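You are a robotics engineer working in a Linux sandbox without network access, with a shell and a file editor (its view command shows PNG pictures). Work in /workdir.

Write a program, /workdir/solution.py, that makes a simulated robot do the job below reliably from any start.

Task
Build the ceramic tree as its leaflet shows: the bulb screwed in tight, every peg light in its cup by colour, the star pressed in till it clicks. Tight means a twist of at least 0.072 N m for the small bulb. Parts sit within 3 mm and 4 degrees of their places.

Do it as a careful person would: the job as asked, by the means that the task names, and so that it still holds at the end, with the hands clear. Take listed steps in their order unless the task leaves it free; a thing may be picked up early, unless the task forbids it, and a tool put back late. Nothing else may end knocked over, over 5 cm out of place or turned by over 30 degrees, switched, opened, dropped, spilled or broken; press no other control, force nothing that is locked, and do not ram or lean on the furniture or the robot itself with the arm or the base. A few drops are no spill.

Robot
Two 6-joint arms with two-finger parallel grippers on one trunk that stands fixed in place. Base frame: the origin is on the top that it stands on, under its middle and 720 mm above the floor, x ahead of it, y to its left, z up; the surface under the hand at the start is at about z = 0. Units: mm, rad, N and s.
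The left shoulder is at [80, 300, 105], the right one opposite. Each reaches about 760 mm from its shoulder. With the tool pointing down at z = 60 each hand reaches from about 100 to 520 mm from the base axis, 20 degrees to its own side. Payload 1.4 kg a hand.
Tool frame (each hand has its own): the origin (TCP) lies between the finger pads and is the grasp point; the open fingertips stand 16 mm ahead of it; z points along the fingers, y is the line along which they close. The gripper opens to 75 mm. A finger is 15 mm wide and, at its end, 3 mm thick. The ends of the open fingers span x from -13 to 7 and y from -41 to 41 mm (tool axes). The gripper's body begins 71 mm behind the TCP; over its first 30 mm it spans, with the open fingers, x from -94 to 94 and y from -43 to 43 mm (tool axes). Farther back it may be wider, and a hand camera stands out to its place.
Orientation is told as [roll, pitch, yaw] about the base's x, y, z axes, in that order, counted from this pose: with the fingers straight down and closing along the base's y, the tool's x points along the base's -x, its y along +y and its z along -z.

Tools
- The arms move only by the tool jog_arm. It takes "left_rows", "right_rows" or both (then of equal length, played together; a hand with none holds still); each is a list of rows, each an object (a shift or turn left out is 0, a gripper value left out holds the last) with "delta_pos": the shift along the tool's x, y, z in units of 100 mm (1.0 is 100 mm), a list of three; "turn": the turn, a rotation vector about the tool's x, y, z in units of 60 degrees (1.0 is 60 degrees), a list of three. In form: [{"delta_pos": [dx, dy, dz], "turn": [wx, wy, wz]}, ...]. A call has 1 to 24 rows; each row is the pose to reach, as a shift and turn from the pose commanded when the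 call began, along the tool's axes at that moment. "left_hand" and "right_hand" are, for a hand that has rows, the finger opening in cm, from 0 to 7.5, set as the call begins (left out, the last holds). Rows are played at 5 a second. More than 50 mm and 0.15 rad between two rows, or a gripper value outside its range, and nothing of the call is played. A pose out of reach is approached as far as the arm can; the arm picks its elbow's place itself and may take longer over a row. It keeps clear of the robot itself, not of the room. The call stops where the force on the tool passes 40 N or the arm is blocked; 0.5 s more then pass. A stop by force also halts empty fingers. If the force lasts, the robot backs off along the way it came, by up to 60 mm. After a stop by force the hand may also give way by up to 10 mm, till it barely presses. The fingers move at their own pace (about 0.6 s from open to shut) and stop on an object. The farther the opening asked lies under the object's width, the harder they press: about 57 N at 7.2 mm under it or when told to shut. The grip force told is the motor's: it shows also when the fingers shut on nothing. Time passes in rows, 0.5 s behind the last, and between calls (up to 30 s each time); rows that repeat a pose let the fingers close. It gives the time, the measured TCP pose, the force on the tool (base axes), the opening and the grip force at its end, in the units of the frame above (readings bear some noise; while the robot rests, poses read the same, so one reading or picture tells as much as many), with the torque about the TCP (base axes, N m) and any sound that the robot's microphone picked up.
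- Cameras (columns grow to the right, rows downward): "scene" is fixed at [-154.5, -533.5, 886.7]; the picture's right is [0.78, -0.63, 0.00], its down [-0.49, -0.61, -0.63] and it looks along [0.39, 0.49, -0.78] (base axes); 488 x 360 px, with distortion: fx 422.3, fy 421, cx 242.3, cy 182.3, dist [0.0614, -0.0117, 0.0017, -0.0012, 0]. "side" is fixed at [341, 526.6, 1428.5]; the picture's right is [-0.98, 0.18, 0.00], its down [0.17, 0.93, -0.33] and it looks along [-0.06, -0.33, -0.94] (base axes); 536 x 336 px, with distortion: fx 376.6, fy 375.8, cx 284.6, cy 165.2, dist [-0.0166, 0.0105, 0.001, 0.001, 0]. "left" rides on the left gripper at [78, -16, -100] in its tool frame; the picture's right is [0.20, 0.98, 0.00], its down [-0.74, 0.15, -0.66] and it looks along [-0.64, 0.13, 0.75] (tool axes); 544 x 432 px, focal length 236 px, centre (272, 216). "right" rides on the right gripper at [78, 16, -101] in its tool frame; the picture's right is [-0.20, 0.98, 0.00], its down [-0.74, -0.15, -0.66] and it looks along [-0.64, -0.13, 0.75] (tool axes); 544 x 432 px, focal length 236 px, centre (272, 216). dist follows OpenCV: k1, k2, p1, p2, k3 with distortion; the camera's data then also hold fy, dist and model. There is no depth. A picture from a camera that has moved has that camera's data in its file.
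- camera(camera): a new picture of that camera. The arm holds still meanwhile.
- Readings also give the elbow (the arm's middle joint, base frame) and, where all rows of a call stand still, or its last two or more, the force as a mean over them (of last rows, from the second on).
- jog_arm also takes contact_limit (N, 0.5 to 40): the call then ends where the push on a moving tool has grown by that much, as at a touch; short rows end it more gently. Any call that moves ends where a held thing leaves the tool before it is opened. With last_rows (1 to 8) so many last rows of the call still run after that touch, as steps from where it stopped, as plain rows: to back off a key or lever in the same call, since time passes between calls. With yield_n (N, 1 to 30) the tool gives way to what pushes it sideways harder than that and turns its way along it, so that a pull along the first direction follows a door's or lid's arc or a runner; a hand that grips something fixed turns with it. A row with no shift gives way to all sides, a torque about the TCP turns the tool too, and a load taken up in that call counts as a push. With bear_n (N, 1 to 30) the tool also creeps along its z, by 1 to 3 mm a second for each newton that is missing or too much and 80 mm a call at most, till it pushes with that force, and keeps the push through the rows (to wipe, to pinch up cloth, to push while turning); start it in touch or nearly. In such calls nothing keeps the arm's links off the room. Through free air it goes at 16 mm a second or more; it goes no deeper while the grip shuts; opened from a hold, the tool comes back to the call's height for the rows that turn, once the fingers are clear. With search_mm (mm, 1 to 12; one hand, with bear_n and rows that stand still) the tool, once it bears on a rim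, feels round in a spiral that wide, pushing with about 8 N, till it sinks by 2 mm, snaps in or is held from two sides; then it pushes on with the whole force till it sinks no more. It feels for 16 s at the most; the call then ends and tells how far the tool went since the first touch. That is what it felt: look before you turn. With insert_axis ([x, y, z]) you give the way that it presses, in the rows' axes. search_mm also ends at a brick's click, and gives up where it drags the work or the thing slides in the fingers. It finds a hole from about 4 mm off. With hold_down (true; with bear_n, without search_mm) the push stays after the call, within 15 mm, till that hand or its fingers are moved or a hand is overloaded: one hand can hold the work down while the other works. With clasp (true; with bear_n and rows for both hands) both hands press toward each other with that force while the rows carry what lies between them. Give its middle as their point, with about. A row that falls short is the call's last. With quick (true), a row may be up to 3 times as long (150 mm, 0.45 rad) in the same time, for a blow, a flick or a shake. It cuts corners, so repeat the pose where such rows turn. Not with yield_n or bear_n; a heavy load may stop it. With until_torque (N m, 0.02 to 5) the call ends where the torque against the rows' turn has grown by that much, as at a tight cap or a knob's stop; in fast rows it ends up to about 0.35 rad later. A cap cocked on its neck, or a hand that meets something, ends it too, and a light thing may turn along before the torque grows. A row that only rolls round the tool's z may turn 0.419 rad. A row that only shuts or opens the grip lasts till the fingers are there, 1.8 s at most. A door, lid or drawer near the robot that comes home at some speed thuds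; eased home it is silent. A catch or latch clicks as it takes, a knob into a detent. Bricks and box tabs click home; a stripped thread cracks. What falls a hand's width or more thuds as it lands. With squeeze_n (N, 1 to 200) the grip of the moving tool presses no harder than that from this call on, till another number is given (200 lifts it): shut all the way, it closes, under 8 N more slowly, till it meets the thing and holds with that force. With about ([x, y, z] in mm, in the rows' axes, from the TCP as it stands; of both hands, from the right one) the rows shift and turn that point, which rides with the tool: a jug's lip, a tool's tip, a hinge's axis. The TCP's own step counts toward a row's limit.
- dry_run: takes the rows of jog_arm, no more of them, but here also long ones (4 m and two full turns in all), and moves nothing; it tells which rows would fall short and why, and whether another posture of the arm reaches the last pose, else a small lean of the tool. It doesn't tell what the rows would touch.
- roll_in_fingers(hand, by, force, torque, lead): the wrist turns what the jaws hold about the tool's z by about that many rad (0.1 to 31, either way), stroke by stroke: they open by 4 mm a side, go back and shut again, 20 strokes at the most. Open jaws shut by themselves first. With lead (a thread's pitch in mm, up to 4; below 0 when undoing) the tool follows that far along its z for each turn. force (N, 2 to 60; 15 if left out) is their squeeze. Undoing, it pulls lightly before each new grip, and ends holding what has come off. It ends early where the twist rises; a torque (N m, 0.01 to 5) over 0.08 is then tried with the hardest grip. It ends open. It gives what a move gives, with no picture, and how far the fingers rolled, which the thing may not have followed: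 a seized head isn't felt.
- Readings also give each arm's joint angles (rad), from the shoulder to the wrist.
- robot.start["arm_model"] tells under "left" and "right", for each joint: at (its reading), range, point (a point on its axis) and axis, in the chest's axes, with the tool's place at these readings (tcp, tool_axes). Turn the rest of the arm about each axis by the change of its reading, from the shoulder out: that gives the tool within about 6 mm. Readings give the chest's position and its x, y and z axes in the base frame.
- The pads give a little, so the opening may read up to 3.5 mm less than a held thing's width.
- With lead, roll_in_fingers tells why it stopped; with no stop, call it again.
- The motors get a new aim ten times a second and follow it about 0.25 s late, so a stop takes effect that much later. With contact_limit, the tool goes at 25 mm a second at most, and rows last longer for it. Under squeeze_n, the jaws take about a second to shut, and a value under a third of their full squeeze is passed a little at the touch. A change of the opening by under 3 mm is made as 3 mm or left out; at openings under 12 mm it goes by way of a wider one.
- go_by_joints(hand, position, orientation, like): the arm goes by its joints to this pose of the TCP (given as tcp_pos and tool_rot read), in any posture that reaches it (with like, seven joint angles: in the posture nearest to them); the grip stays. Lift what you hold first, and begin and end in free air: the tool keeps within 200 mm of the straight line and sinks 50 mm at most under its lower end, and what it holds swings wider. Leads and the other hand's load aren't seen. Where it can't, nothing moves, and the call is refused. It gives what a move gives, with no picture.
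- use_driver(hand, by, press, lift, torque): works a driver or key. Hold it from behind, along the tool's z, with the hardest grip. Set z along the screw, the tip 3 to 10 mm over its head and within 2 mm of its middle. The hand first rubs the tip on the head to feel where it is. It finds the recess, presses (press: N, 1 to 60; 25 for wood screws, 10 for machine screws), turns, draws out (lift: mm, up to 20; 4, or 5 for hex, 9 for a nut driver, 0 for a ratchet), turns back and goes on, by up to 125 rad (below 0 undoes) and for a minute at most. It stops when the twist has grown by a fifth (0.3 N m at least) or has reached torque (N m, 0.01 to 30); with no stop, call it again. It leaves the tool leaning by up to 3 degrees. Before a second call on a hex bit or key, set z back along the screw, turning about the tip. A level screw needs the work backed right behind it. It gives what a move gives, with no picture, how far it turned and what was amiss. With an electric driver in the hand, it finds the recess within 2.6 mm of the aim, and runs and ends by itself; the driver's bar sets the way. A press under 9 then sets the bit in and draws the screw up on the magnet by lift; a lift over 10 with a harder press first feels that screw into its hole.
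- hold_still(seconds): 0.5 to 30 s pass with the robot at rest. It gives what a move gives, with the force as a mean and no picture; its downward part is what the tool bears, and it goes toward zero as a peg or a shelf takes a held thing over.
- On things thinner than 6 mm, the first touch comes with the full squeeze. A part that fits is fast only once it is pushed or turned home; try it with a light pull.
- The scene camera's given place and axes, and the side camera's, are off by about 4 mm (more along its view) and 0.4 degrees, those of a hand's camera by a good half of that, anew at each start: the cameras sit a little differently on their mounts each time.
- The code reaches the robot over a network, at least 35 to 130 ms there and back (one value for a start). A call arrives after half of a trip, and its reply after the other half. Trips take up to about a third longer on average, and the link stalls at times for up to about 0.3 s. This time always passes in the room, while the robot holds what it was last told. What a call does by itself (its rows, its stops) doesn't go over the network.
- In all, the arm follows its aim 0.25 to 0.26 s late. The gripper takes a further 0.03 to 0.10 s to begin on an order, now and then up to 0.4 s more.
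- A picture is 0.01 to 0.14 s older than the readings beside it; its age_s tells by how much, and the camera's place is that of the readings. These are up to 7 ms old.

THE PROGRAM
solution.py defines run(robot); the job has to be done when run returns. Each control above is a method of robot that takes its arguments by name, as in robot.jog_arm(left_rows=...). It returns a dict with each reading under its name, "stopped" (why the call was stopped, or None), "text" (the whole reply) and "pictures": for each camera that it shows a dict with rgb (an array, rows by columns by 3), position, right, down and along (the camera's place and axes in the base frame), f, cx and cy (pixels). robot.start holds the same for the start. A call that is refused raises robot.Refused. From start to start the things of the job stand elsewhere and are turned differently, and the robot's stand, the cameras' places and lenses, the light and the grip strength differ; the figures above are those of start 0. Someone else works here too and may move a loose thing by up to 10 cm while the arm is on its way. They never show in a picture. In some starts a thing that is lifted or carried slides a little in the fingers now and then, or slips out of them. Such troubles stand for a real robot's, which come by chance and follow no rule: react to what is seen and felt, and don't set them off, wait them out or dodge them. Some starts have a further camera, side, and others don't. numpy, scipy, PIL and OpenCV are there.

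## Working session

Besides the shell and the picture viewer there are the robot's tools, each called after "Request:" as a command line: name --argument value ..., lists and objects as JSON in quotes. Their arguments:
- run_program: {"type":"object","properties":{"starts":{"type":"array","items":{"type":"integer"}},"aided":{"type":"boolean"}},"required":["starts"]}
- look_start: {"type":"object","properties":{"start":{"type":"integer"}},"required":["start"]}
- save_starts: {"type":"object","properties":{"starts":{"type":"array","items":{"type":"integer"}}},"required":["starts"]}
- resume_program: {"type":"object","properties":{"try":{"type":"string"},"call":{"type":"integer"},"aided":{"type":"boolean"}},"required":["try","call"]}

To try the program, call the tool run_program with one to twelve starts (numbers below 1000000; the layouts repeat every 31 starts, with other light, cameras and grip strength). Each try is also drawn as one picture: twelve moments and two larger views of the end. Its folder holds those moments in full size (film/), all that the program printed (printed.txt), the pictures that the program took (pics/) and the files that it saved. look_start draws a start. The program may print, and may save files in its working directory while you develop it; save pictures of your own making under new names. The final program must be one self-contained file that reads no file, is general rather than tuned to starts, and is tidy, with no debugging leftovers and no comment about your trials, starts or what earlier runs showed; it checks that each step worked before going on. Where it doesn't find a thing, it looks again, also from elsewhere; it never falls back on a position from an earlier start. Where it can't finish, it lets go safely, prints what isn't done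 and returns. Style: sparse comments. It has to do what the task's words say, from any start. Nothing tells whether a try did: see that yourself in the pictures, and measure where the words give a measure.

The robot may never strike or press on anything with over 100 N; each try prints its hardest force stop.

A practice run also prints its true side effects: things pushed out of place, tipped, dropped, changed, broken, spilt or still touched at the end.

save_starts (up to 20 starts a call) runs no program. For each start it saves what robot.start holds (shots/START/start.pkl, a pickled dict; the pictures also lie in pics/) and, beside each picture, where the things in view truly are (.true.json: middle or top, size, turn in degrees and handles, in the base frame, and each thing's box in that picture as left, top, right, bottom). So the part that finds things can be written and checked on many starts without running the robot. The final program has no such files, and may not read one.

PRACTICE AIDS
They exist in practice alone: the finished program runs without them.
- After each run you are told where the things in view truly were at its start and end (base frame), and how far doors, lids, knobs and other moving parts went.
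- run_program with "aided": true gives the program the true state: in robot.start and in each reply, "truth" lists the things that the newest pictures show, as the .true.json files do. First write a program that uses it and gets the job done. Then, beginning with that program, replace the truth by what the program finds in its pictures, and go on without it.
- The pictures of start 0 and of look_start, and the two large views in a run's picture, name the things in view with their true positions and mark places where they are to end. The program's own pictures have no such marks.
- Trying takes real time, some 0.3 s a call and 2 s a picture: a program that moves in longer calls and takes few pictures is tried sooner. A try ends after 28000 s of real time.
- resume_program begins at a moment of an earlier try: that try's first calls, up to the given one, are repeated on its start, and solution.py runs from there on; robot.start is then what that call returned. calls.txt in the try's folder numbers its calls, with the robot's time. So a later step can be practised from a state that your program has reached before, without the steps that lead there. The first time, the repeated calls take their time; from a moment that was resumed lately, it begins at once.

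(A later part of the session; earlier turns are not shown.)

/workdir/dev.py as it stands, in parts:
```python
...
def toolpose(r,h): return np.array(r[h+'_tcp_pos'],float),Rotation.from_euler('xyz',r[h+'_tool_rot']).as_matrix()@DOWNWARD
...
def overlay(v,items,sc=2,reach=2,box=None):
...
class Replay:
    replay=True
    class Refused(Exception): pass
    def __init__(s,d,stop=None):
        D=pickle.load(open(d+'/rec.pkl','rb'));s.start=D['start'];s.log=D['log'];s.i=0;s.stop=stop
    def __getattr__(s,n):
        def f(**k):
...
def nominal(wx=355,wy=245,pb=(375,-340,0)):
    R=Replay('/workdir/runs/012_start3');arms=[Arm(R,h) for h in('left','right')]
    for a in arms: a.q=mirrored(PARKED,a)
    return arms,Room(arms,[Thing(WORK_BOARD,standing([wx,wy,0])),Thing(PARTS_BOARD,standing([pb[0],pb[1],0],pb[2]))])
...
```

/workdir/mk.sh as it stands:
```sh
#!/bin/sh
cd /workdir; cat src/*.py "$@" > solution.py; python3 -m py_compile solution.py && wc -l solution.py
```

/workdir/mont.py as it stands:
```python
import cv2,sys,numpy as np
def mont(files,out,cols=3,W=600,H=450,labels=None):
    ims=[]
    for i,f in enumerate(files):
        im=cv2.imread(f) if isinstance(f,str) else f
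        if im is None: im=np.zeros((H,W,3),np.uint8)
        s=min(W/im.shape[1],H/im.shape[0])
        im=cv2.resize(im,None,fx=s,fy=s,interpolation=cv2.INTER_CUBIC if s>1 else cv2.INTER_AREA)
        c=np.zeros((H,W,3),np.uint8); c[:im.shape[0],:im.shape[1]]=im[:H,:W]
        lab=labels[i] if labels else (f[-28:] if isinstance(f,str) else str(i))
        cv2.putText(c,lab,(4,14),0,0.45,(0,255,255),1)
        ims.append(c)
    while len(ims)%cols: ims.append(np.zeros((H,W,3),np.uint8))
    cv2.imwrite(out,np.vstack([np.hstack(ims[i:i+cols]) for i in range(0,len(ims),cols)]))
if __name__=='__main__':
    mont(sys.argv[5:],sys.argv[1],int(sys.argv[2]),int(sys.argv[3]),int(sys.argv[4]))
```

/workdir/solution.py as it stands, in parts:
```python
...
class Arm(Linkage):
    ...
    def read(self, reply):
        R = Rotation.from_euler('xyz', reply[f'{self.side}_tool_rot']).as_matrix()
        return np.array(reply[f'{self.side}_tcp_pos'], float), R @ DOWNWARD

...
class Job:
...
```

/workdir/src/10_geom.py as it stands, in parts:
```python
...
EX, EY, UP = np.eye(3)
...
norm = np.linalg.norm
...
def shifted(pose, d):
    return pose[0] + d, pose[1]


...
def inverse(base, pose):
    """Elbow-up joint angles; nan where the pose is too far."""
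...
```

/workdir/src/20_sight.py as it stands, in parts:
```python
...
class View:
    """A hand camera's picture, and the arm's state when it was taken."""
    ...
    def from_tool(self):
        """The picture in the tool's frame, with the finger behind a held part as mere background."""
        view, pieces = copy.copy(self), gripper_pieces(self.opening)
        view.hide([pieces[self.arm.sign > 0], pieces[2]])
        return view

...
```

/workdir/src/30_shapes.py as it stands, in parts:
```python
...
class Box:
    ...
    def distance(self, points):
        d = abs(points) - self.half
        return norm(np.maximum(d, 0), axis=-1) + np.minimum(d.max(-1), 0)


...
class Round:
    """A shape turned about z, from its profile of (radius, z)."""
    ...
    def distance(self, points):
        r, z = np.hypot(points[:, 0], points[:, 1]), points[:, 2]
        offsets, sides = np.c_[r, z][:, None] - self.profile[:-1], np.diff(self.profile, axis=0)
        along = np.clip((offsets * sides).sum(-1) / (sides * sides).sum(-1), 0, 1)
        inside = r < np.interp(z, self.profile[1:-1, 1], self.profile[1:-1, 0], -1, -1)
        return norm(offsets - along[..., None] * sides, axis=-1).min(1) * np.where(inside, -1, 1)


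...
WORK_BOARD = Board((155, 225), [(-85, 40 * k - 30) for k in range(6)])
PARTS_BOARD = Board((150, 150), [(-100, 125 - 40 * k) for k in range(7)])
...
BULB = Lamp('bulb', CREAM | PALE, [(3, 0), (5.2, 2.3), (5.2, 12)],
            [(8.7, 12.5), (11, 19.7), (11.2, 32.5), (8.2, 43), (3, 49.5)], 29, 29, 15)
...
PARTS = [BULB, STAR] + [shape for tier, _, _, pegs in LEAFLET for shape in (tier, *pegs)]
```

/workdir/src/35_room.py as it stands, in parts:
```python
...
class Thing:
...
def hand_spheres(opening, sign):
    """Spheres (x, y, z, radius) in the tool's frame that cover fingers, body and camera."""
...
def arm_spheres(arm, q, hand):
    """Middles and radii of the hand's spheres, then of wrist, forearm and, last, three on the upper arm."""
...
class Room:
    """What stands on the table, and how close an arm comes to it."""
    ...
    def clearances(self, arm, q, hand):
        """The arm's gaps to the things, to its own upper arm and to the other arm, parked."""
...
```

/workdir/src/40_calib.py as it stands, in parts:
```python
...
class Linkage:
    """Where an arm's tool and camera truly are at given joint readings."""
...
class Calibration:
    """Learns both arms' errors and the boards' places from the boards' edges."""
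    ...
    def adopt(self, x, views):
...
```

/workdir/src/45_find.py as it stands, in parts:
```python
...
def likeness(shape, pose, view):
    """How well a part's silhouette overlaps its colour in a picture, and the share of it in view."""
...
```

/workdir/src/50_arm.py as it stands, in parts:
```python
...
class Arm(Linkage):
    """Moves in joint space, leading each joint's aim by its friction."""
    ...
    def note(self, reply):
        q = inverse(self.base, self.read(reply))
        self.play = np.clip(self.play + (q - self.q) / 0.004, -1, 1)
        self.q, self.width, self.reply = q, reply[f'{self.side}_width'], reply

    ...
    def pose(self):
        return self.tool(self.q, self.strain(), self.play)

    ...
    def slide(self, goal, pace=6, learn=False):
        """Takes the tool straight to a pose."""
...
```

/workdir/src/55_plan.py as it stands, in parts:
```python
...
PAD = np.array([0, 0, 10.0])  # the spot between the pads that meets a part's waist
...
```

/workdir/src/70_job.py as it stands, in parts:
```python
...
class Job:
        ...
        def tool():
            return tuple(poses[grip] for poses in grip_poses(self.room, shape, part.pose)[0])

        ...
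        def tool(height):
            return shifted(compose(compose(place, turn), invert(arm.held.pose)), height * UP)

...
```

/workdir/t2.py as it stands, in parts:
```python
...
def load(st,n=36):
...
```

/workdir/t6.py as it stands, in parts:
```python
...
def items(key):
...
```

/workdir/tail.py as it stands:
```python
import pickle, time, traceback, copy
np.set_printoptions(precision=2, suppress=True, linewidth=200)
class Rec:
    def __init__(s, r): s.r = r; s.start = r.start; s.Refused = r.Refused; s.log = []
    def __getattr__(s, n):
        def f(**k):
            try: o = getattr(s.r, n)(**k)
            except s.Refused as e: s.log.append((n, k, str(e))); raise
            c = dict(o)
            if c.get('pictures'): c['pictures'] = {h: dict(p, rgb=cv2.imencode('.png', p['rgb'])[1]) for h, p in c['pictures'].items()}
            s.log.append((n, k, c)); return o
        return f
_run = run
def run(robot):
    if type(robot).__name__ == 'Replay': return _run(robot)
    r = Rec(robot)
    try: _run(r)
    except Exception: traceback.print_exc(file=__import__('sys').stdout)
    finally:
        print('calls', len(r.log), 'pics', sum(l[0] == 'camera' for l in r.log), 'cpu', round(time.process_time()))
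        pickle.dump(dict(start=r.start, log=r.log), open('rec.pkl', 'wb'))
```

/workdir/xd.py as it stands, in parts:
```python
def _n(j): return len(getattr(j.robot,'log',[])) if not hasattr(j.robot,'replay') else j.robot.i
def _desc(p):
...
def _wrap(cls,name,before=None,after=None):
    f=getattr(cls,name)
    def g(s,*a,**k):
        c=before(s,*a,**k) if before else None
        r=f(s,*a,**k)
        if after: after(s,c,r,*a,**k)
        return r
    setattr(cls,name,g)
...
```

```bash
cd /workdir && sed -E 's/#<function [^>]*>/#/' runs/013_start3/printed.txt | cut -c1-520 | head -150
```

```text
survey <function Rec.__getattr__.<locals>.f at 0x7fd996ad7c40> 18 lart(474,397,43 T0) medt(405,-242,41 T0) smat(447,-4,40 T9) stas(440,-401,42 S) bulb(388,-367,21 T91) redl(281,294,28 S) redl(202,165,16 T3) redl(240,506,6 T92) yell(278,-248,29 S) yell(245,-477,27 T0) yell(308,-391,27 T2) blul(278,-208,29 S) blul(281,374,28 S) blul(280,254,28 S) blul(279,-328,29 S) oral(308,-423,26 T1) oral(281,334,28 S) oral(279,-288,29 S)
#.f at 0x7fd9810e6b60> TAKE right bulb(388,-367,21 T91) az 90 tilt 60.0
   #.f at 0x7fd9810e6b60> held [1.2 1.3 -0.1|0.1 -5.9 0.4] [23 87]
   width 21.1
#.f at 0x7fd996ad7c40> PUT right [304.  86.  44.] built
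   #.f at 0x7fd981137060> held [1.1 -0.5 0.0|-0.1 -0.7 -0.1] [44 67]
   #.f at 0x7fd97eaa8a40> held [0.2 -0.1 -0.2|-0.1 0.5 0.1] [42 64]
   #.f at 0x7fd9811376a0> above [0.3 0.1 -0.8|0.3 -0.3 0.0]
   down [-0.3 -0.4 -0.4|-0.1 0.1 -0.0] [0.7, 0.2, -0.9]
#.f at 0x7fd996ad7c40> TAKE right bulb(302,-76,12 T90) az 90 tilt 52.5
   #.f at 0x7fd996ad7c40> held [0.6 0.3 -0.0|-0.1 -0.1 -0.1] [32 68]
   width 20.7
#.f at 0x7fd9810e6b60> PUT right [304.  86.  44.] built
   #.f at 0x7fd981136980> held [0.4 0.0 0.1|-0.1 -3.0 -0.1] [29 63]
   host [0.2 -0.0 0.0|-0.0 0.0 0.0] [33 92]
   #.f at 0x7fd981137420> held [-0.1 0.0 0.0|-0.1 -0.4 -0.1] [27 62]
   host [-0.2 -0.0 -0.1|0.0 0.0 -0.0] [38 92]
   #.f at 0x7fd981137420> above [-0.3 -0.0 -0.9|-0.1 -1.0 -0.2]
   down [-0.7 0.3 -7.9|-0.5 0.5 0.2] [-0.1, -3.6, 2.0]
   host [0.3 0.1 -0.3|-0.0 0.1 0.0] [ 77 130]
   #.f at 0x7fd981137420> check [-0.6 0.3 5.6|0.4 3.0 0.7] 0.7222991689750693
bulb truth [([295.0, 87.0, 76.0], 148.0, 0, [51.0, 101.0])]
[2.2 2.1 2.  2.  1.9 1.9 2.  2.1 4.6 inf inf inf inf inf inf inf inf inf inf inf 4.4 2.1 2.  1.9 1.9 2.  2.  2.1 2.2 2.3 2.4 2.4 2.5 2.4 2.4 2.3]
[-0.57  0.26  1.71  1.23  0.01 -1.26]
time: 234.7
left_tcp_pos: [299.9, 95.4, 81.0]
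left_tool_rot: [0.042, 0.025, 0.59]
left_wrist_force: [0.4, -0.1, 0.2]
left_mean force: [0.19, 0.16, 0.16]
left_wrist_torque: [-0.02, -0.05, -0.08]
left_width: 53.0
left_finger_force: 0.0
left_joint angles: [0.574, 0.278, 0.0, 1.688, 1.223, 1.566, 1.162]
left_elbow: [137.1, 250.1, 359.1]
right_tcp_pos: [256.2, -383.6, 214.7]
right_tool_rot: [-0.005, -0.454, -0.403]
right_wrist_force: [-1.7, 1.0, -1.3]
right_mean force: [-0.62, 1.33, -0.75]
right_wrist_torque: [0.01, -0.02, -0.02]
right_width: 34.7
right_finger_force: 0.1
right_joint angles: [-0.4, -0.401, 0.0, 1.798, 1.293, 1.578, 0.003]
right_elbow: [-17.1, -268.0, 348.0]
chest position: [0.2, -0.0, 105.0]
chest axes: [[1.0, 0.0, 0.0], [0.0, 1.0, 0.0], [0.0, 0.0, 1.0]]
fingers rolled: 0.105
strokes: 2
stopped: the twist at the wrist rose to the torque asked for
{'stopped': 'the twist at the wrist rose to the torque asked for', 'time': 234.7, 'left_tcp_pos': [299.9, 95.4, 81.0], 'left_tool_rot': [0.042, 0.025, 0.59], 'left_wrist_force': [0.4, -0.1, 0.2], 'left_mean force': [0.19, 0.16, 0.16], 'left_wrist_torque': [-0.02, -0.05, -0.08], 'left_width': 53.0, 'left_finger_force': 0.0, 'left_joint angles': [0.574, 0.278, 0.0, 1.688, 1.223, 1.566, 1.162], 'fingers rolled': 0.105, 'strokes': 2}
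bulb truth [([296.0, 88.0, 76.0], 139.0, 0, [51.0, 101.0])] [307.29  86.31  81.14]
#.f at 0x7fd981137d80> TAKE left lart(474,397,43 T0) az 340 tilt -22.5
   #.f at 0x7fd996ad7c40> held [-0.1 0.1 0.2|0.1 0.0 -0.1] [141 328]
   width 47.2
#.f at 0x7fd9810e6b60> PUT left [304.  86.  40.] built
   #.f at 0x7fd97eaa85e0> held [-0.1 0.2 0.1|0.1 0.0 0.0] [124 324]
   host [-0.9 -1.1 0.1|0.0 -0.0 0.0] [  2 216]
   #.f at 0x7fd981136ca0> held [-0.1 -0.1 0.0|-0.1 0.0 -0.0] [126 331]
   host [0.0 0.0 0.0|0.0 0.0 0.0] [  0 220]
   #.f at 0x7fd981136ca0> above [0.2 -0.9 1.0|-0.6 -0.0 0.1]
   down [0.5 -0.3 -0.8|-0.3 0.0 0.1] [2.6, -0.2, -0.9]
   host [-0.5 -0.1 -0.1|0.0 -0.0 0.0] [  0 232]
   #.f at 0x7fd9810e6b60> check [-0.0 0.6 0.1|0.2 -0.0 -1.8] None
   truth [([294.0, 88.0, 73.0], -32.0, 0, [40.0, 106.0])]
#.f at 0x7fd9810e6b60> TAKE left redl(281,294,28 S) az 0 tilt -15.0
   #.f at 0x7fd981136ca0> held [-0.3 -0.0 0.2|0.1 -0.7 -0.0] [43 57]
   width 11.7
#.f at 0x7fd9810e6b60> PUT left [378. 125.  53.] built
   #.f at 0x7fd981137560> held [-0.1 0.1 0.1|-0.0 0.2 -0.0] [47 56]
   host [-0.4 -0.1 -0.5|-0.0 -0.2 -0.1] [130 284]
   #.f at 0x7fd981137d80> held [0.0 0.1 0.1|-0.3 -0.7 0.1] [43 55]
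   host [-0.1 0.2 -0.2|-0.2 -0.2 -0.1] [174 348]
   #.f at 0x7fd981137d80> above [0.1 -0.2 0.3|-0.7 0.4 -0.3]
   down [-0.6 0.5 -1.9|0.1 0.1 -0.1] [-2.3, 1.0, -0.6]
   host [-0.2 -0.1 -0.3|-0.1 -0.2 -0.2] [119 278]
   #.f at 0x7fd981137d80> check [1.0 0.3 -1.2|0.3 -0.5 -0.6] 0.8429203539823009
#.f at 0x7fd981136ca0> TAKE right redl(202,165,16 T3) az 50 tilt -15.0
   #.f at 0x7fd981136ca0> held [-0.1 0.4 -0.4|-0.6 -0.2 0.2] [46 54]
   width 11.3
#.f at 0x7fd981137d80> PUT right [300.   2.  52.] built
   #.f at 0x7fd97eaa8900> held [0.3 0.1 -0.2|-0.3 0.3 0.1] [49 54]
   host [-1.2 0.4 0.4|-0.3 0.1 -0.1] [148 189]
   #.f at 0x7fd981137560> held [-0.0 -0.1 -0.1|0.4 -1.0 -0.1] [47 53]
   host [-0.3 -0.1 0.4|-0.2 0.1 -0.2] [118 184]
   #.f at 0x7fd981137560> above [-0.4 -0.5 -0.4|-1.3 0.1 0.2]
#.f at 0x7fd981137560> TROUBLE the red peg light did not go in
#.f at 0x7fd981137ce0> PUT right [300.   2.  52.] built
   #.f at 0x7fd981137560> held [0.4 0.1 -0.3|-0.2 0.6 0.0] [48 54]
   host [-0.2 0.1 0.3|-0.2 0.1 -0.2] [149 190]
   #.f at 0x7fd981137ce0> held [-0.0 -0.1 -0.1|0.5 -0.8 -0.1] [46 53]
   host [-0.0 0.1 0.5|-0.2 0.1 -0.2] [119 169]
   #.f at 0x7fd981137ce0> above [-0.7 0.2 -0.2|-0.8 0.2 0.4]
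#.f at 0x7fd981137ce0> TROUBLE the red peg light did not go in
#.f at 0x7fd981137560> PUT right [300.   2.  52.] built
   #.f at 0x7fd981136b60> held [0.3 0.1 -0.2|-0.4 0.5 0.1] [49 51]
   host [-0.5 -0.1 0.5|-0.2 0.1 0.1] [144 190]
   #.f at 0x7fd981137ba0> held [-0.0 0.1 -0.1|-0.2 -0.1 0.0] [46 54]
   host [-0.2 0.2 0.5|-0.1 0.1 0.1] [115 165]
   #.f at 0x7fd981137ba0> above [-0.2 0.6 1.8|-0.1 -0.5 -0.2]
   down [-0.9 1.0 -1.6|0.1 0.0 0.1] [0.4, 0.8, 0.8]
   host [0.0 -0.4 0.3|-0.2 0.1 0.8] [152 227]
   #.f at 0x7fd981137ba0> check [0.1 0.1 1.8|1.6 0.1 -0.3] 0.8943248532289628
#.f at 0x7fd9811377e0> TAKE left redl(240,506,6 T92) az 270 tilt -67.5
   #.f at 0x7fd9811377e0> held [0.2 -0.1 -0.0|-0.2 0.1 0.4] [47 61]
   width 11.7
#.f at 0x7fd981136b60> PUT left [232. 131.  52.] built
   #.f at 0x7fd981137880> held [-0.2 -0.0 0.2|0.1 -0.2 -0.2] [43 68]
   host [-0.5 -1.3 -0.2|-0.1 0.2 1.5] [ 93 314]
   #.f at 0x7fd97eaaa2a0> held [-0.1 0.1 0.3|-0.0 0.1 0.1] [49 67]
   host [0.1 -1.6 0.4|-0.2 0.1 1.5] [ 60 300]
   #.f at 0x7fd981137560> above [0.0 0.2 1.2|-0.3 -0.5 0.1]
   down [-1.3 -1.3 -1.3|-0.1 -0.0 -0.2] [-0.4, -3.6, 0.0]
   host [-0.3 -1.0 -0.2|-0.2 0.2 1.5] [ 96 315]
   #.f at 0x7fd981137560> check [-2.2 0.3 0.7|-0.3 -0.0 -0.6] 0.800910125142207
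#.f at 0x7fd981137e20> TAKE right yell(245,-477,27 T0) az 310 tilt -7.5
   #.f at 0x7fd981137e20> held [-0.2 0.4 -0.2|0.5 0.2 -0.1] [32 43]
   width 11.7
#.f at 0x7fd981137880> PUT right [229.  47.  52.] built
   #.f at 0x7fd97eaaa160> held [0.3 -0.0 0.0|-0.8 -0.1 0.1] [44 49]
   host [0.2 -0.5 0.4|-0.1 0.1 0.7] [ 84 179]
   #.f at 0x7fd981137560> held [0.1 0.0 -0.1|-0.2 0.1 0.0] [40 50]
   host [0.3 -0.5 0.3|-0.2 0.1 0.8] [ 71 161]
   #.f at 0x7fd9811379c0> above [0.3 0.2 -1.0|-0.1 -0.2 -0.2]
   down [-0.2 0.3 -1.8|0.1 -0.1 0.1] [0.2, 0.3, 0.2]
   host [0.2 -0.4 0.2|-0.2 0.1 0.9] [ 86 238]
   #.f at 0x7fd9811379c0> check [-0.1 -0.2 1.9|0.1 -0.2 0.1] 0.903448275862069
#.f at 0x7fd981137e20> TAKE right yell(308,-391,27 T2) az 0 tilt -30.0
   #.f at 0x7fd981137e20> held [0.6 0.4 -0.0|-0.4 -0.2 0.3] [52 72]
   width 11.3
#.f at 0x7fd981137380> PUT right [307. 170.  53.] built
   #.f at 0x7fd981137c40> held [1.0 0.1 0.5|0.5 -1.1 -0.3] [55 72]
   host [-0.7 -1.4 0.9|-0.6 -0.1 0.8] [208 332]
   #.f at 0x7fd97eaaa5c0> held [-0.0 -0.1 0.1|0.4 -0.7 -0.2] [56 69]
   host [-0.5 -1.6 1.0|-0.3 -0.2 0.7] [246 408]
   #.f at 0x7fd981136b60> above [0.3 -0.1 1.0|-0.5 0.1 0.1]
   down [-0.1 0.7 -1.5|0.3 -0.0 0.0] [-0.4, -0.7, -0.4]
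   host [-0.9 -1.3 0.9|-0.5 0.0 0.8] [175 312]
   #.f at 0x7fd981136b60> check [-0.1 -1.7 0.3|-1.8 0.3 0.3] 0.8710166919575114
#.f at 0x7fd9811377e0> TAKE left yell(278,-248,29 S) az 280 tilt -37.5
   #.f at 0x7fd9811377e0> held [-0.0 -0.2 0.7|-0.2 -1.7 0.1] [62 79]
   width 11.3
#.f at 0x7fd981137c40> PUT left [374.  41.  52.] built
   #.f at 0x7fd9811379c0> held [-0.1 -0.0 0.2|0.1 -1.2 -0.1] [50 67]
   host [-0.6 -0.4 1.0|-0.2 -0.0 1.3] [120 390]
   #.f at 0x7fd981137ce0> held [0.1 0.1 0.0|-0.3 0.1 0.2] [20 71]
   host [-0.9 -0.5 0.9|-0.2 -0.1 1.4] [122 476]
   #.f at 0x7fd981137ce0> above [-0.2 -0.2 1.3|-0.4 -0.0 0.1]
   down [-0.1 0.5 0.3|0.0 0.1 0.1] [-1.8, 1.1, -1.8]
   host [-1.3 -0.2 0.8|-0.1 -0.0 1.4] [133 377]
   #.f at 0x7fd981137ce0> check [0.7 0.2 0.6|1.1 -1.5 -0.4] 0.7558320373250389
#.f at 0x7fd996ad7c40> TAKE right medt(405,-242,41 T0) az 300 tilt -30.0
```

View /workdir/runs/013_start3/film.png

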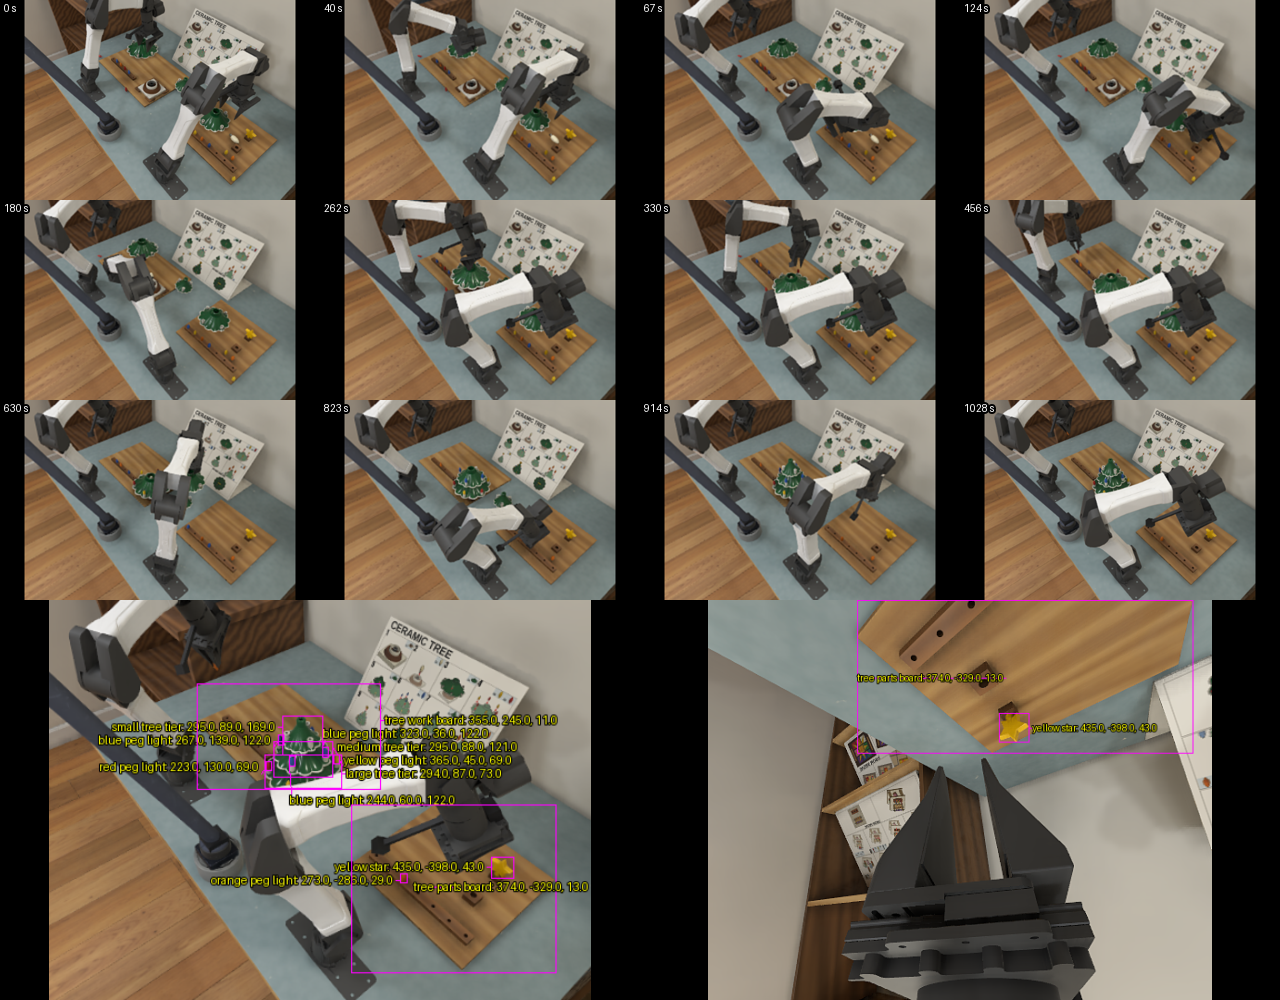

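```bash
cd /workdir && ls -l --time-style=full-iso runs/013_start3 solution.py | cut -c24-; ls -l --time-style=full-iso runs/013_start3/pics | sed -n '2p;$p' | cut -c24-; sed -E 's/#<function [^>]*>[^>]*>/#/' runs/013_start3/printed.txt | cut -c1-200 | sed -n '150,235p'; sed -n '1,3p;$p' runs/013_start3/calls.txt | cut -c1-200
```

```text
t 71426 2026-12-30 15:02:46.945912769 +0000 solution.py



t    12316 1970-01-01 00:00:00.000000000 +0000 calls.txt
t     4096 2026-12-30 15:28:20.480538879 +0000 film
t  1444059 1970-01-01 00:00:00.000000000 +0000 film.png
t    12288 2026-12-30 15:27:26.427994025 +0000 pics
t    20099 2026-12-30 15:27:32.656537131 +0000 printed.txt
t 48659895 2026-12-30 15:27:32.696537133 +0000 rec.pkl
t    71426 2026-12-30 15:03:47.971018092 +0000 solution.py
t    196 1970-01-01 00:00:00.000000000 +0000 000_left.json
t 325431 1970-01-01 00:00:00.000000000 +0000 680_left.png
# TAKE right medt(405,-242,41 T0) az 300 tilt -30.0
   # held [0.6 0.4 0.1|0.0 -0.3 0.1] [150 292]
   width 35.9
# PUT right [303.  86.  90.] built
   # held [0.1 0.1 0.0|0.0 -0.1 -0.0] [136 290]
   host [-0.0 -0.9 0.6|-0.1 -0.1 0.3] [ 27 290]
   # held [0.0 -0.0 0.0|-0.0 -0.5 0.0] [141 295]
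   host [-0.2 -0.9 0.4|0.0 0.1 0.6] [ 23 295]
   # held [-0.0 -0.0 0.0|-0.0 0.0 0.0] [137 295]
   host [-0.5 -0.6 0.5|0.0 0.1 0.6] [ 21 294]
   # above [0.2 0.9 1.3|0.1 -0.3 -0.2]
   down [0.4 -0.2 -0.2|0.1 -0.2 0.1] [1.8, 0.6, -1.1]
   host [-0.2 -0.4 -0.3|-0.0 -0.0 0.7] [  7 285]
   # check [0.6 0.1 0.4|-0.7 0.4 -0.3] 0.6458015267175572
   truth [([295.0, 88.0, 121.0], -61.0, 0, [90.0, 152.0])]
# TAKE left blul(281,374,28 S) az 20 tilt -15.0
   # held [-0.4 -0.1 0.1|-0.0 -0.9 -0.0] [40 51]
   width 11.3
# PUT left [276. 138. 106.] built
   # held [0.5 -0.0 -0.4|0.4 1.7 -0.1] [41 54]
   host [0.1 -0.5 -0.5|0.4 -0.3 -0.1] [121 176]
   # held [-0.0 0.0 -0.2|0.0 0.9 -0.0] [37 55]
   host [0.8 -0.3 -0.3|0.4 -0.2 -0.0] [105 161]
   # above [0.3 -0.2 0.0|-0.8 -0.7 0.0]
   down [0.3 0.3 -1.1|0.1 -0.2 0.5] [1.0, 0.2, 0.2]
   host [0.5 -0.2 -0.2|0.4 -0.2 -0.0] [111 220]
   # check [0.1 -1.0 1.6|-2.5 -0.6 0.6] 0.9032258064516129
# TAKE left blul(280,254,28 S) az 350 tilt -22.5
   # held [-0.5 0.0 0.1|-0.1 -1.4 0.0] [44 58]
   width 11.3
# PUT left [331.  34. 106.] built
   # held [-0.1 0.0 0.0|0.0 0.1 0.0] [40 57]
   host [0.7 0.7 -0.1|0.4 -0.3 0.1] [127 325]
   # held [-0.1 0.1 0.1|-0.2 -0.5 0.1] [31 49]
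   host [0.2 -0.0 -0.3|0.5 -0.2 -0.1] [123 355]
   # above [-0.3 -0.1 1.4|0.3 0.5 -0.4]
   down [-1.1 0.9 -2.8|0.3 0.4 -0.3] [0.5, 0.3, 1.1]
   host [0.0 0.2 -0.2|0.4 -0.5 -0.1] [123 326]
   # check [-0.3 -0.2 0.3|0.8 -0.9 -0.3] 0.8409961685823755
# TAKE right blul(278,-208,29 S) az 20 tilt -22.5
   # held [0.3 0.3 -0.1|0.3 -0.3 -0.1] [51 58]
   width 11.3
# PUT right [252.  58. 106.] built
   # held [0.2 -0.2 -0.0|0.3 0.2 -0.1] [40 63]
   host [0.5 0.3 0.0|0.2 -0.2 -0.1] [ 99 197]
   # held [0.1 0.2 -0.3|-0.4 0.0 0.2] [44 61]
   host [0.7 0.2 -0.2|0.2 -0.0 -0.2] [ 94 186]
   # above [0.3 -0.2 1.1|0.0 -0.3 -0.1]
   down [-0.0 -0.3 0.6|0.2 -0.1 -0.0] [0.3, 0.1, -0.4]
   host [0.3 0.4 -0.0|0.2 -0.1 -0.1] [ 98 239]
   # check [-1.4 -0.4 1.9|0.4 -0.1 -0.3] 0.9474576271186441
# TAKE right blul(279,-328,29 S) az 350 tilt -30.0
# TROUBLE the right arm stopped: out of reach
# TAKE right blul(279,-328,29 S) az 350 tilt -30.0
   # held [0.3 0.4 -0.1|-0.0 -0.6 -0.0] [47 63]
   width 11.3
# PUT right [356. 114. 105.] built
   # held [-0.0 -0.0 0.1|-0.1 -0.5 0.1] [39 47]
   host [0.4 -0.2 0.2|0.3 -0.3 -0.2] [109 346]
   # held [-0.1 0.0 -0.1|-0.1 -0.0 0.0] [21 59]
   host [-0.4 0.2 0.6|0.3 -0.4 0.2] [104 361]
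   # held [-0.0 0.0 0.0|-0.1 -0.1 0.0] [29 56]
   host [-0.2 0.3 0.3|0.3 -0.3 -0.0] [104 352]
   # above [0.3 0.1 0.2|0.0 -0.2 -0.0]
   down [0.2 -0.2 -0.0|0.3 -0.3 -0.0] [1.7, 3.0, 1.0]
   host [-0.1 0.3 0.2|0.3 -0.2 -0.1] [108 344]
   # check [-0.6 -0.3 -0.3|-0.9 0.9 -0.3] 0.698019801980198
# TAKE right smat(375,-71,33 T0) az 280 tilt -37.5
   # held [0.5 0.4 -0.2|-0.2 -0.1 0.1] [129 248]
   width 21.1
# PUT right [304.  86. 138.] built
   # held [-0.0 0.0 -0.0|0.1 0.0 0.0] [121 246]
   host [-0.1 1.5 0.1|-0.3 0.3 0.3] [ 57 229]
   # held [0.0 0.0 0.0|0.1 -0.1 0.0] [121 246]
   host [-0.5 -0.2 0.1|0.4 0.2 0.6] [ 28 236]
   # above [-0.4 -0.0 0.1|1.0 0.1 -0.2]
   down [-0.0 -0.1 1.6|0.5 -0.2 0.1] [2.0, 3.6, 1.2]
   host [0.1 0.4 0.2|-0.0 -0.0 0.0] [ 18 224]
   # check [-0.3 0.4 -2.1|0.2 -0.3 0.4] 0.7422413793103448
   truth [([295.0, 89.0, 169.0], 149.0, 0, [136.0, 202.0])]
# TAKE right oral(308,-423,26 T1) az 0 tilt -37.5
   # held [0.2 0.4 0.1|-0.1 -0.5 0.1] [39 75]
   width 11.3
# PUT right [303.  53. 158.] built
   # held [0.3 0.1 0.0|-0.1 -0.1 0.1] [30 72]
   host [0.6 -0.2 0.0|0.0 0.0 -0.0] [128 239]
1 0.8 s go_by_joints
2 3.0 s jog_arm
3 5.8 s jog_arm
628 1027.9 s jog_arm
```

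```bash
cd /workdir && for d in runs/012_start3 runs/012_start7; do ls -l --time-style=full-iso $d/solution.py $d/rec.pkl | cut -c30-; tail -1 $d/calls.txt; done
python3 - <<'E'
s=open('xd.py').read()
s=s.replace("def _n(j): return len(getattr(j.robot,'log',[])) if not hasattr(j.robot,'replay') else j.robot.i","def _n(j): return j.robot.count()")
open('xd.py','w').write(s)
s=open('tail.py').read()
s=s.replace("class Rec:\n","class Rec:\n    offset = 0\n    def count(s): return len(s.log) + s.offset\n")
open('tail.py','w').write(s)
s=open('dev.py').read()
s=s.replace("    class Refused(Exception): pass\n","    class Refused(Exception): pass\n    def count(s): return s.i\n")
s+='''
def rerun(d,stop=None,hook=None,quiet=True):
    """Replays a run with its own code; returns its globals and its Job."""
    import io,contextlib
    G={'__name__':'old'};exec(open(d+'/solution.py').read(),G);R=Replay(d,stop);J=[];f=G['Job'].__init__
    def init(s,r): f(s,r);J.append(s)
    G['Job'].__init__=init;G['_n']=lambda j:j.robot.i
    if hook: hook(G)
    try:
        with contextlib.redirect_stdout(io.StringIO() if quiet else sys.stdout): G['_run'](R)
    except End as e: print(e)
    return G,J[0]
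'''
open('dev.py','w').write(s)
E
cat > t15.py <<'E'
from dev import *
L=[]
def hook(G):
    G['_wrap'](G['Job'],'measure_held',before=lambda s,arm,v:arm.held.pose,after=lambda s,c,r,arm,v:L.append(dict(n=s.robot.i,name=arm.held.shape.name,before=c,after=arm.held.pose,rgb=v.rgb.astype('u1'),f=v.f,opening=v.opening,side=arm.side,grey=arm.grey,errors=arm.errors.copy(),mount=arm.mount,base=arm.base,state=v.state)))
G,J=rerun('runs/013_start3',hook=hook)
pickle.dump(L,open('held13.pkl','wb'));print([(l['n'],l['name'][:3]) for l in L])
R=Replay('runs/013_start3')
for i,(n,k,o) in enumerate(R.log):
    if not isinstance(o,str) and 'out of reach' in o['text']: print(i+1,o['text'][-400:],toolpose(o,'right')[0],o['right_joint angles'])
    if n=='roll_in_fingers': print('roll',i+1)
E
time python3 t15.py
```

```text
2581 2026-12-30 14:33:16.936418137 +0000 runs/012_start3/rec.pkl
9909 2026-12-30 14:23:44.955317753 +0000 runs/012_start3/solution.py
267 503.7 s jog_arm
2595 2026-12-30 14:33:13.172418000 +0000 runs/012_start7/rec.pkl
9909 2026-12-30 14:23:45.483940251 +0000 runs/012_start7/solution.py
274 519.8 s jog_arm
[(63, 'bul'), (66, 'bul'), (68, 'bul'), (89, 'bul'), (92, 'bul'), (98, 'bul'), (130, 'lar'), (133, 'lar'), (142, 'lar'), (167, 'red'), (169, 'red'), (173, 'red'), (194, 'red'), (197, 'red'), (206, 'red'), (217, 'red'), (226, 'red'), (237, 'red'), (246, 'red'), (268, 'red'), (272, 'red'), (275, 'red'), (291, 'yel'), (294, 'yel'), (297, 'yel'), (313, 'yel'), (316, 'yel'), (325, 'yel'), (342, 'yel'), (344, 'yel'), (347, 'yel'), (363, 'med'), (366, 'med'), (375, 'med'), (384, 'med'), (411, 'blu'), (414, 'blu'), (420, 'blu'), (437, 'blu'), (440, 'blu'), (449, 'blu'), (470, 'blu'), (472, 'blu'), (481, 'blu'), (500, 'blu'), (503, 'blu'), (512, 'blu'), (520, 'blu'), (535, 'sma'),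 (538, 'sma'), (547, 'sma'), (566, 'ora'), (569, 'ora'), (576, 'ora'), (581, 'ora'), (586, 'ora'), (604, 'ora'), (607, 'ora'), (613, 'ora'), (617, 'ora'), (627, 'ora')]
roll 116
491 joint angles: [-0.117, -0.546, 0.0, 2.484, 0.698, 1.569, -0.002]
right_elbow: [-56.9, -286.0, 331.1]
right hand out of reach, approached as far as the arm can: row 1 (row 1: the arm would meet the robot's body; short by 5.0 mm and 0.0 rad)
right joints allow a turn about the tool's z of: [2.269, 0.0]
chest position: [0.2, -0.0, 105.0]
chest axes: [[1.0, 0.0, 0.0], [0.0, 1.0, 0.0], [0.0, 0.0, 1.0]] [ 269.6 -324.3   67.5] [-0.117, -0.546, 0.0, 2.484, 0.698, 1.569, -0.002]
real	0m55.733s
user	1m3.634s
sys	0m0.784s
```

```bash
cd /workdir && cat >> dev.py <<'E'
def heldview(l):
    a=Linkage(l['base'],l['mount']);a.errors=l['errors'];a.grey=l['grey'];a.width=l['opening'];a.sign=1 if l['side']=='left' else -1
    return View(dict(rgb=l['rgb'],f=l['f']),a,l['state']),[s for s in PARTS if s.name==l['name']][0]
E
cat > t16.py <<'E'
from dev import *
L={l['n']:l for l in pickle.load(open('held13.pkl','rb'))};ims=[];lab=[]
for n in(569,576,586,607,613,617,63,98):
    v,sh=heldview(L[n]);t=v.from_tool();l=L[n]
    ims.append(overlay(t,[(sh,l['before'])],5,box=(PAD,50 if sh is not BULB else 70)));lab.append(f"{n} {likeness(sh,l['before'],t)[0]:.2f} {likeness(sh,l['after'],t)[0]:.2f}")
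mont(ims,'v/a.png',4,480,480,lab)
arms,room=nominal();a=arms[1];q=inverse(a.base,toolpose(Replay('runs/013_start3').log[490][2],'right'));m,r=arm_spheres(a,q,hand_spheres(24,-1))
d=Round([(50,0),(50,145)]).distance(m-a.base*[1,1,0])-r;k=d[:-3].argmin();print(q,d[k],m[k],r[k],room.clearances(a,q,hand_spheres(24,-1))[-2:])
E
python3 t16.py
```

```text
[-0.118 -0.548  2.483  0.7   -0.003 -0.002] 4.2230487027659365 [ 137.116 -293.118  123.346] 23.0 [39.891 40.   ]
```

View /workdir/v/a.png

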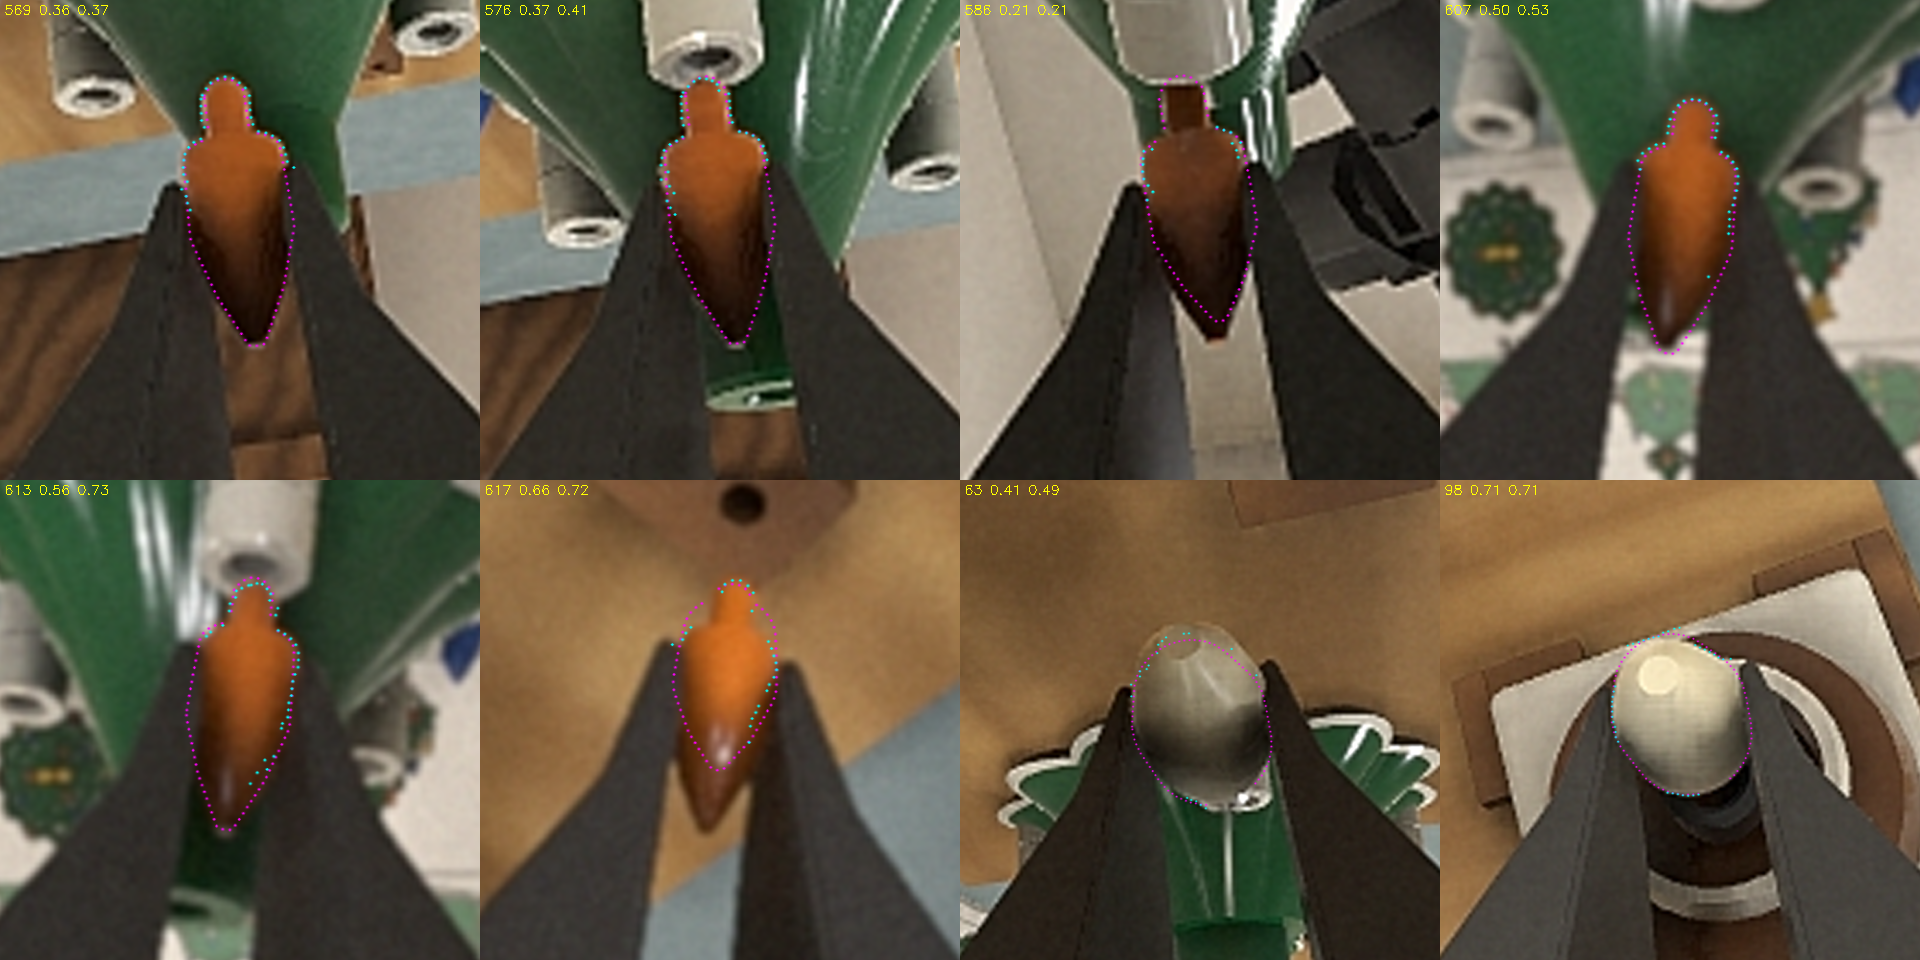

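```bash
cd /workdir && cat > xk.py <<'E'
def _state(j):
    def th(t): return t and (t.shape.name,t.pose,'built' if t.seat in j.built else 'store' if t.seat else None,t.lost)
    A=[dict({k:copy.deepcopy(v) for k,v in a.__dict__.items() if k not in('robot','reply','held')},held=th(a.held)) for a in j.arms]
    c=j.calibration
    return copy.deepcopy(dict(arms=A,values=c.values,information=c.information,guesses=c.guesses,parts=[th(p) for p in j.room.parts],busy=j.busy and j.busy.side))
def _restore(robot,S):
    def th(t):
        if not t: return None
        p=Thing([s for s in PARTS if s.name==t[0]][0],t[1]);p.kind=t[2];p.lost=t[3];return p
    init=Arm.__init__;todo=list(S['arms'])
    def make(a,robot,side): a.__dict__.update(todo.pop(0));a.robot=robot;a.held=th(a.held);a.reply=robot.start
    Arm.__init__=make;j=Job(robot);Arm.__init__=init
    B=[Thing(WORK_BOARD,S['guesses'][0]),Thing(PARTS_BOARD,S['guesses'][1])];c=j.calibration=Calibration(j.arms,B);c.information=S['information'];c.adopt(S['values'],[])
    j.room=Room(j.arms,B);j.room.parts=[th(t) for t in S['parts']];j.busy=next((a for a in j.arms if a.side==S['busy']),None)
    for p in j.room.parts:
        if p.kind=='store': p.seat=min(j.room.racks+list(j.room.holders.values()),key=lambda s:norm(s.pose()[0]-p.pose[0]))
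    fill=Room.filling
    def filling(room,seat):
        for p in room.parts:
            if getattr(p,'kind',0)=='built' and p.seat is None and norm(p.pose[0]-seat.pose()[0])<9 and seat in j.built and p.shape is j.wanted: p.seat=seat;p.kind=None
        return fill(room,seat)
    Room.filling=filling;j.survey=lambda:None
    inst=j.install
    def install(shape,seats): j.wanted=shape;inst(shape,seats)
    j.install=install
    return j
CK={}
for _m in('take','put','tighten'): _wrap(Job,_m,before=lambda s,*a:CK.__setitem__(_n(s),_state(s)))
E
python3 - <<'E'
s=open('/workdir/tail.py').read()
s=s.replace("        pickle.dump(dict(start","        pickle.dump(globals().get('CK'), open('ckpt.pkl', 'wb'))\n        pickle.dump(dict(start")
open('/workdir/tail.py','w').write(s)
E
cat > t17.py <<'E'
from dev import *
G,J=rerun('runs/013_start3',stop=115)
G['_wrap']=lambda *a,**k:0;exec(open('xk.py').read(),G)
pickle.dump({115:G['_state'](J)},open('runs/013_start3/ckpt.pkl','wb'))
E
python3 t17.py
cat > xe.py <<'E'
def _truth(arm,name):
    return [(o['centre'],o['yaw'],o['tilt'],o['foot_top_z']) for o in arm.robot.camera(camera=arm.side).get('truth',[]) if name in o['name']]
def run(robot):
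    import pickle
    j=_restore(robot,pickle.load(open('/workdir/runs/013_start3/ckpt.pkl','rb'))[115]);arm=j.arms[0]
    print(arm.pose()[0],_truth(arm,'bulb'))
    arm.slide(shifted(arm.pose(),6*UP));q0=arm.q.copy()
    for kw in [dict(force=15,torque=0.15),dict(force=15),dict(force=15,torque=0.15),dict(force=15,torque=0.15),dict(force=15,torque=0.15)]:
        r=robot.roll_in_fingers(hand='left',by=7,lead=1.8,**kw);arm.note(r)
        print(kw,r['time'],r['text'][r['text'].index('chest axes')+60:].replace('\n',' | '),'q',arm.q,arm.tool(arm.q)[0],r['left_width'],r['left_wrist_torque'],_truth(arm,'bulb'))
E
./mk.sh xd.py xk.py xe.py tail.py
```

```text
end of log
1558 solution.py
```

Request:
resume_program --try "013_start3" --call 115 --aided true

```text
start 3: the program ran to its end; ended at 487 s after 12 calls; force stops 0; side effects: tree stand is still touched; picture: runs/014_start3/film.png
truly, at the start (base frame, mm): large tree tier middle [462.0, 399.0, 43.0], turned 36.0 degrees; red peg light middle [228.0, 506.0, 6.0], turned 28.0 degrees; yellow peg light middle [272.0, -246.0, 29.0], turned -89.0 degrees; red peg light middle [270.0, 295.0, 29.0], turned -90.0 degrees; yellow peg light middle [304.0, -388.0, 27.0], turned -65.0 degrees; red peg light middle [192.0, 166.0, 17.0], turned 159.0 degrees; yellow peg light middle [241.0, -475.0, 27.0], turned -106.0 degrees; medium tree tier middle [399.0, -239.0, 41.0], turned -105.0 degrees; blue peg light middle [270.0, 375.0, 29.0], turned -90.0 degrees; blue peg light middle [270.0, 255.0, 29.0], turned -90.0 degrees; blue peg light middle [273.0, -326.0, 29.0], turned -89.0 degrees; small tree tier middle [439.0, -1.0, 40.0], turned 98.0 degrees; orange peg light middle [270.0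, 335.0, 29.0], turned -90.0 degrees; orange peg light middle [273.0, -286.0, 29.0], turned -89.0 degrees; orange peg light middle [304.0, -420.0, 27.0], turned -171.0 degrees; small bulb middle [383.0, -364.0, 21.0], turned -13.0 degrees
truly, at the end (base frame, mm): large tree tier middle [462.0, 399.0, 43.0], turned 36.0 degrees; red peg light middle [228.0, 506.0, 6.0], turned 28.0 degrees; yellow peg light middle [272.0, -246.0, 29.0], turned -89.0 degrees; red peg light middle [270.0, 295.0, 29.0], turned -90.0 degrees; yellow peg light middle [304.0, -388.0, 27.0], turned -65.0 degrees; red peg light middle [192.0, 166.0, 17.0], turned 159.0 degrees; yellow peg light middle [241.0, -475.0, 27.0], turned -106.0 degrees; medium tree tier middle [399.0, -239.0, 41.0], turned -105.0 degrees; blue peg light middle [270.0, 375.0, 29.0], turned -90.0 degrees; blue peg light middle [271.0, -206.0, 29.0], turned -89.0 degrees; blue peg light middle [270.0, 255.0, 29.0], turned -90.0 degrees; blue peg light middle [273.0, -326.0, 29.0], turned -89.0 degrees; small tree tier middle [439.0, -1.0, 40.0], turned 98.0 degrees; orange peg light middle [270.0, 335.0, 29.0], turned -90.0 degrees; orange peg light middle [273.0, -286.0, 29.0], turned -89.0 degrees; orange peg light middle [304.0, -420.0, 27.0], turned -171.0 degrees
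[306.32  88.22  83.09] [([295.0, 87.0, 76.0], 148.0, 0, [51.0, 101.0])]
{'force': 15, 'torque': 0.15} 280.1 0]] | fingers rolled: 3.299 | strokes: 5 q [-0.82  0.15  1.9   1.16  0.02  2.05] [302.16  83.86  67.3 ] 74.9 [-0.05, 0.01, -0.01] []
{'force': 15} 306.6 0]] | fingers rolled: 0.052 | strokes: 3 | stopped: the arm has no room for the strokes q [-0.83  0.19  1.89  1.16  0.02  2.05] [300.62  83.11  57.66] 54.2 [0.13, 0.08, 0.09] []
{'force': 15, 'torque': 0.15} 371.6 0]] | fingers rolled: 0.052 | strokes: 3 q [-0.84  0.17  1.92  1.15 -0.    2.04] [296.96  88.77  58.26] 74.9 [-0.11, 0.02, -0.01] []
{'force': 15, 'torque': 0.15} 426.8 0]] | fingers rolled: 0.052 | strokes: 3 | stopped: the arm has no room for the strokes q [-0.86  0.24  1.84  1.13  0.    1.64] [301.17  80.54  56.81] 55.4 [0.26, 0.17, 0.15] [([295.0, 87.0, 74.0], -36.0, 0, [49.0, 99.0])]
{'force': 15, 'torque': 0.15} 487.1 0]] | fingers rolled: 0.052 | strokes: 3 q [-0.85  0.17  1.92  1.13  0.    2.05] [297.71  81.19  57.67] 74.9 [-0.05, -0.01, 0.03] []
calls 12 pics 6 cpu 1
```

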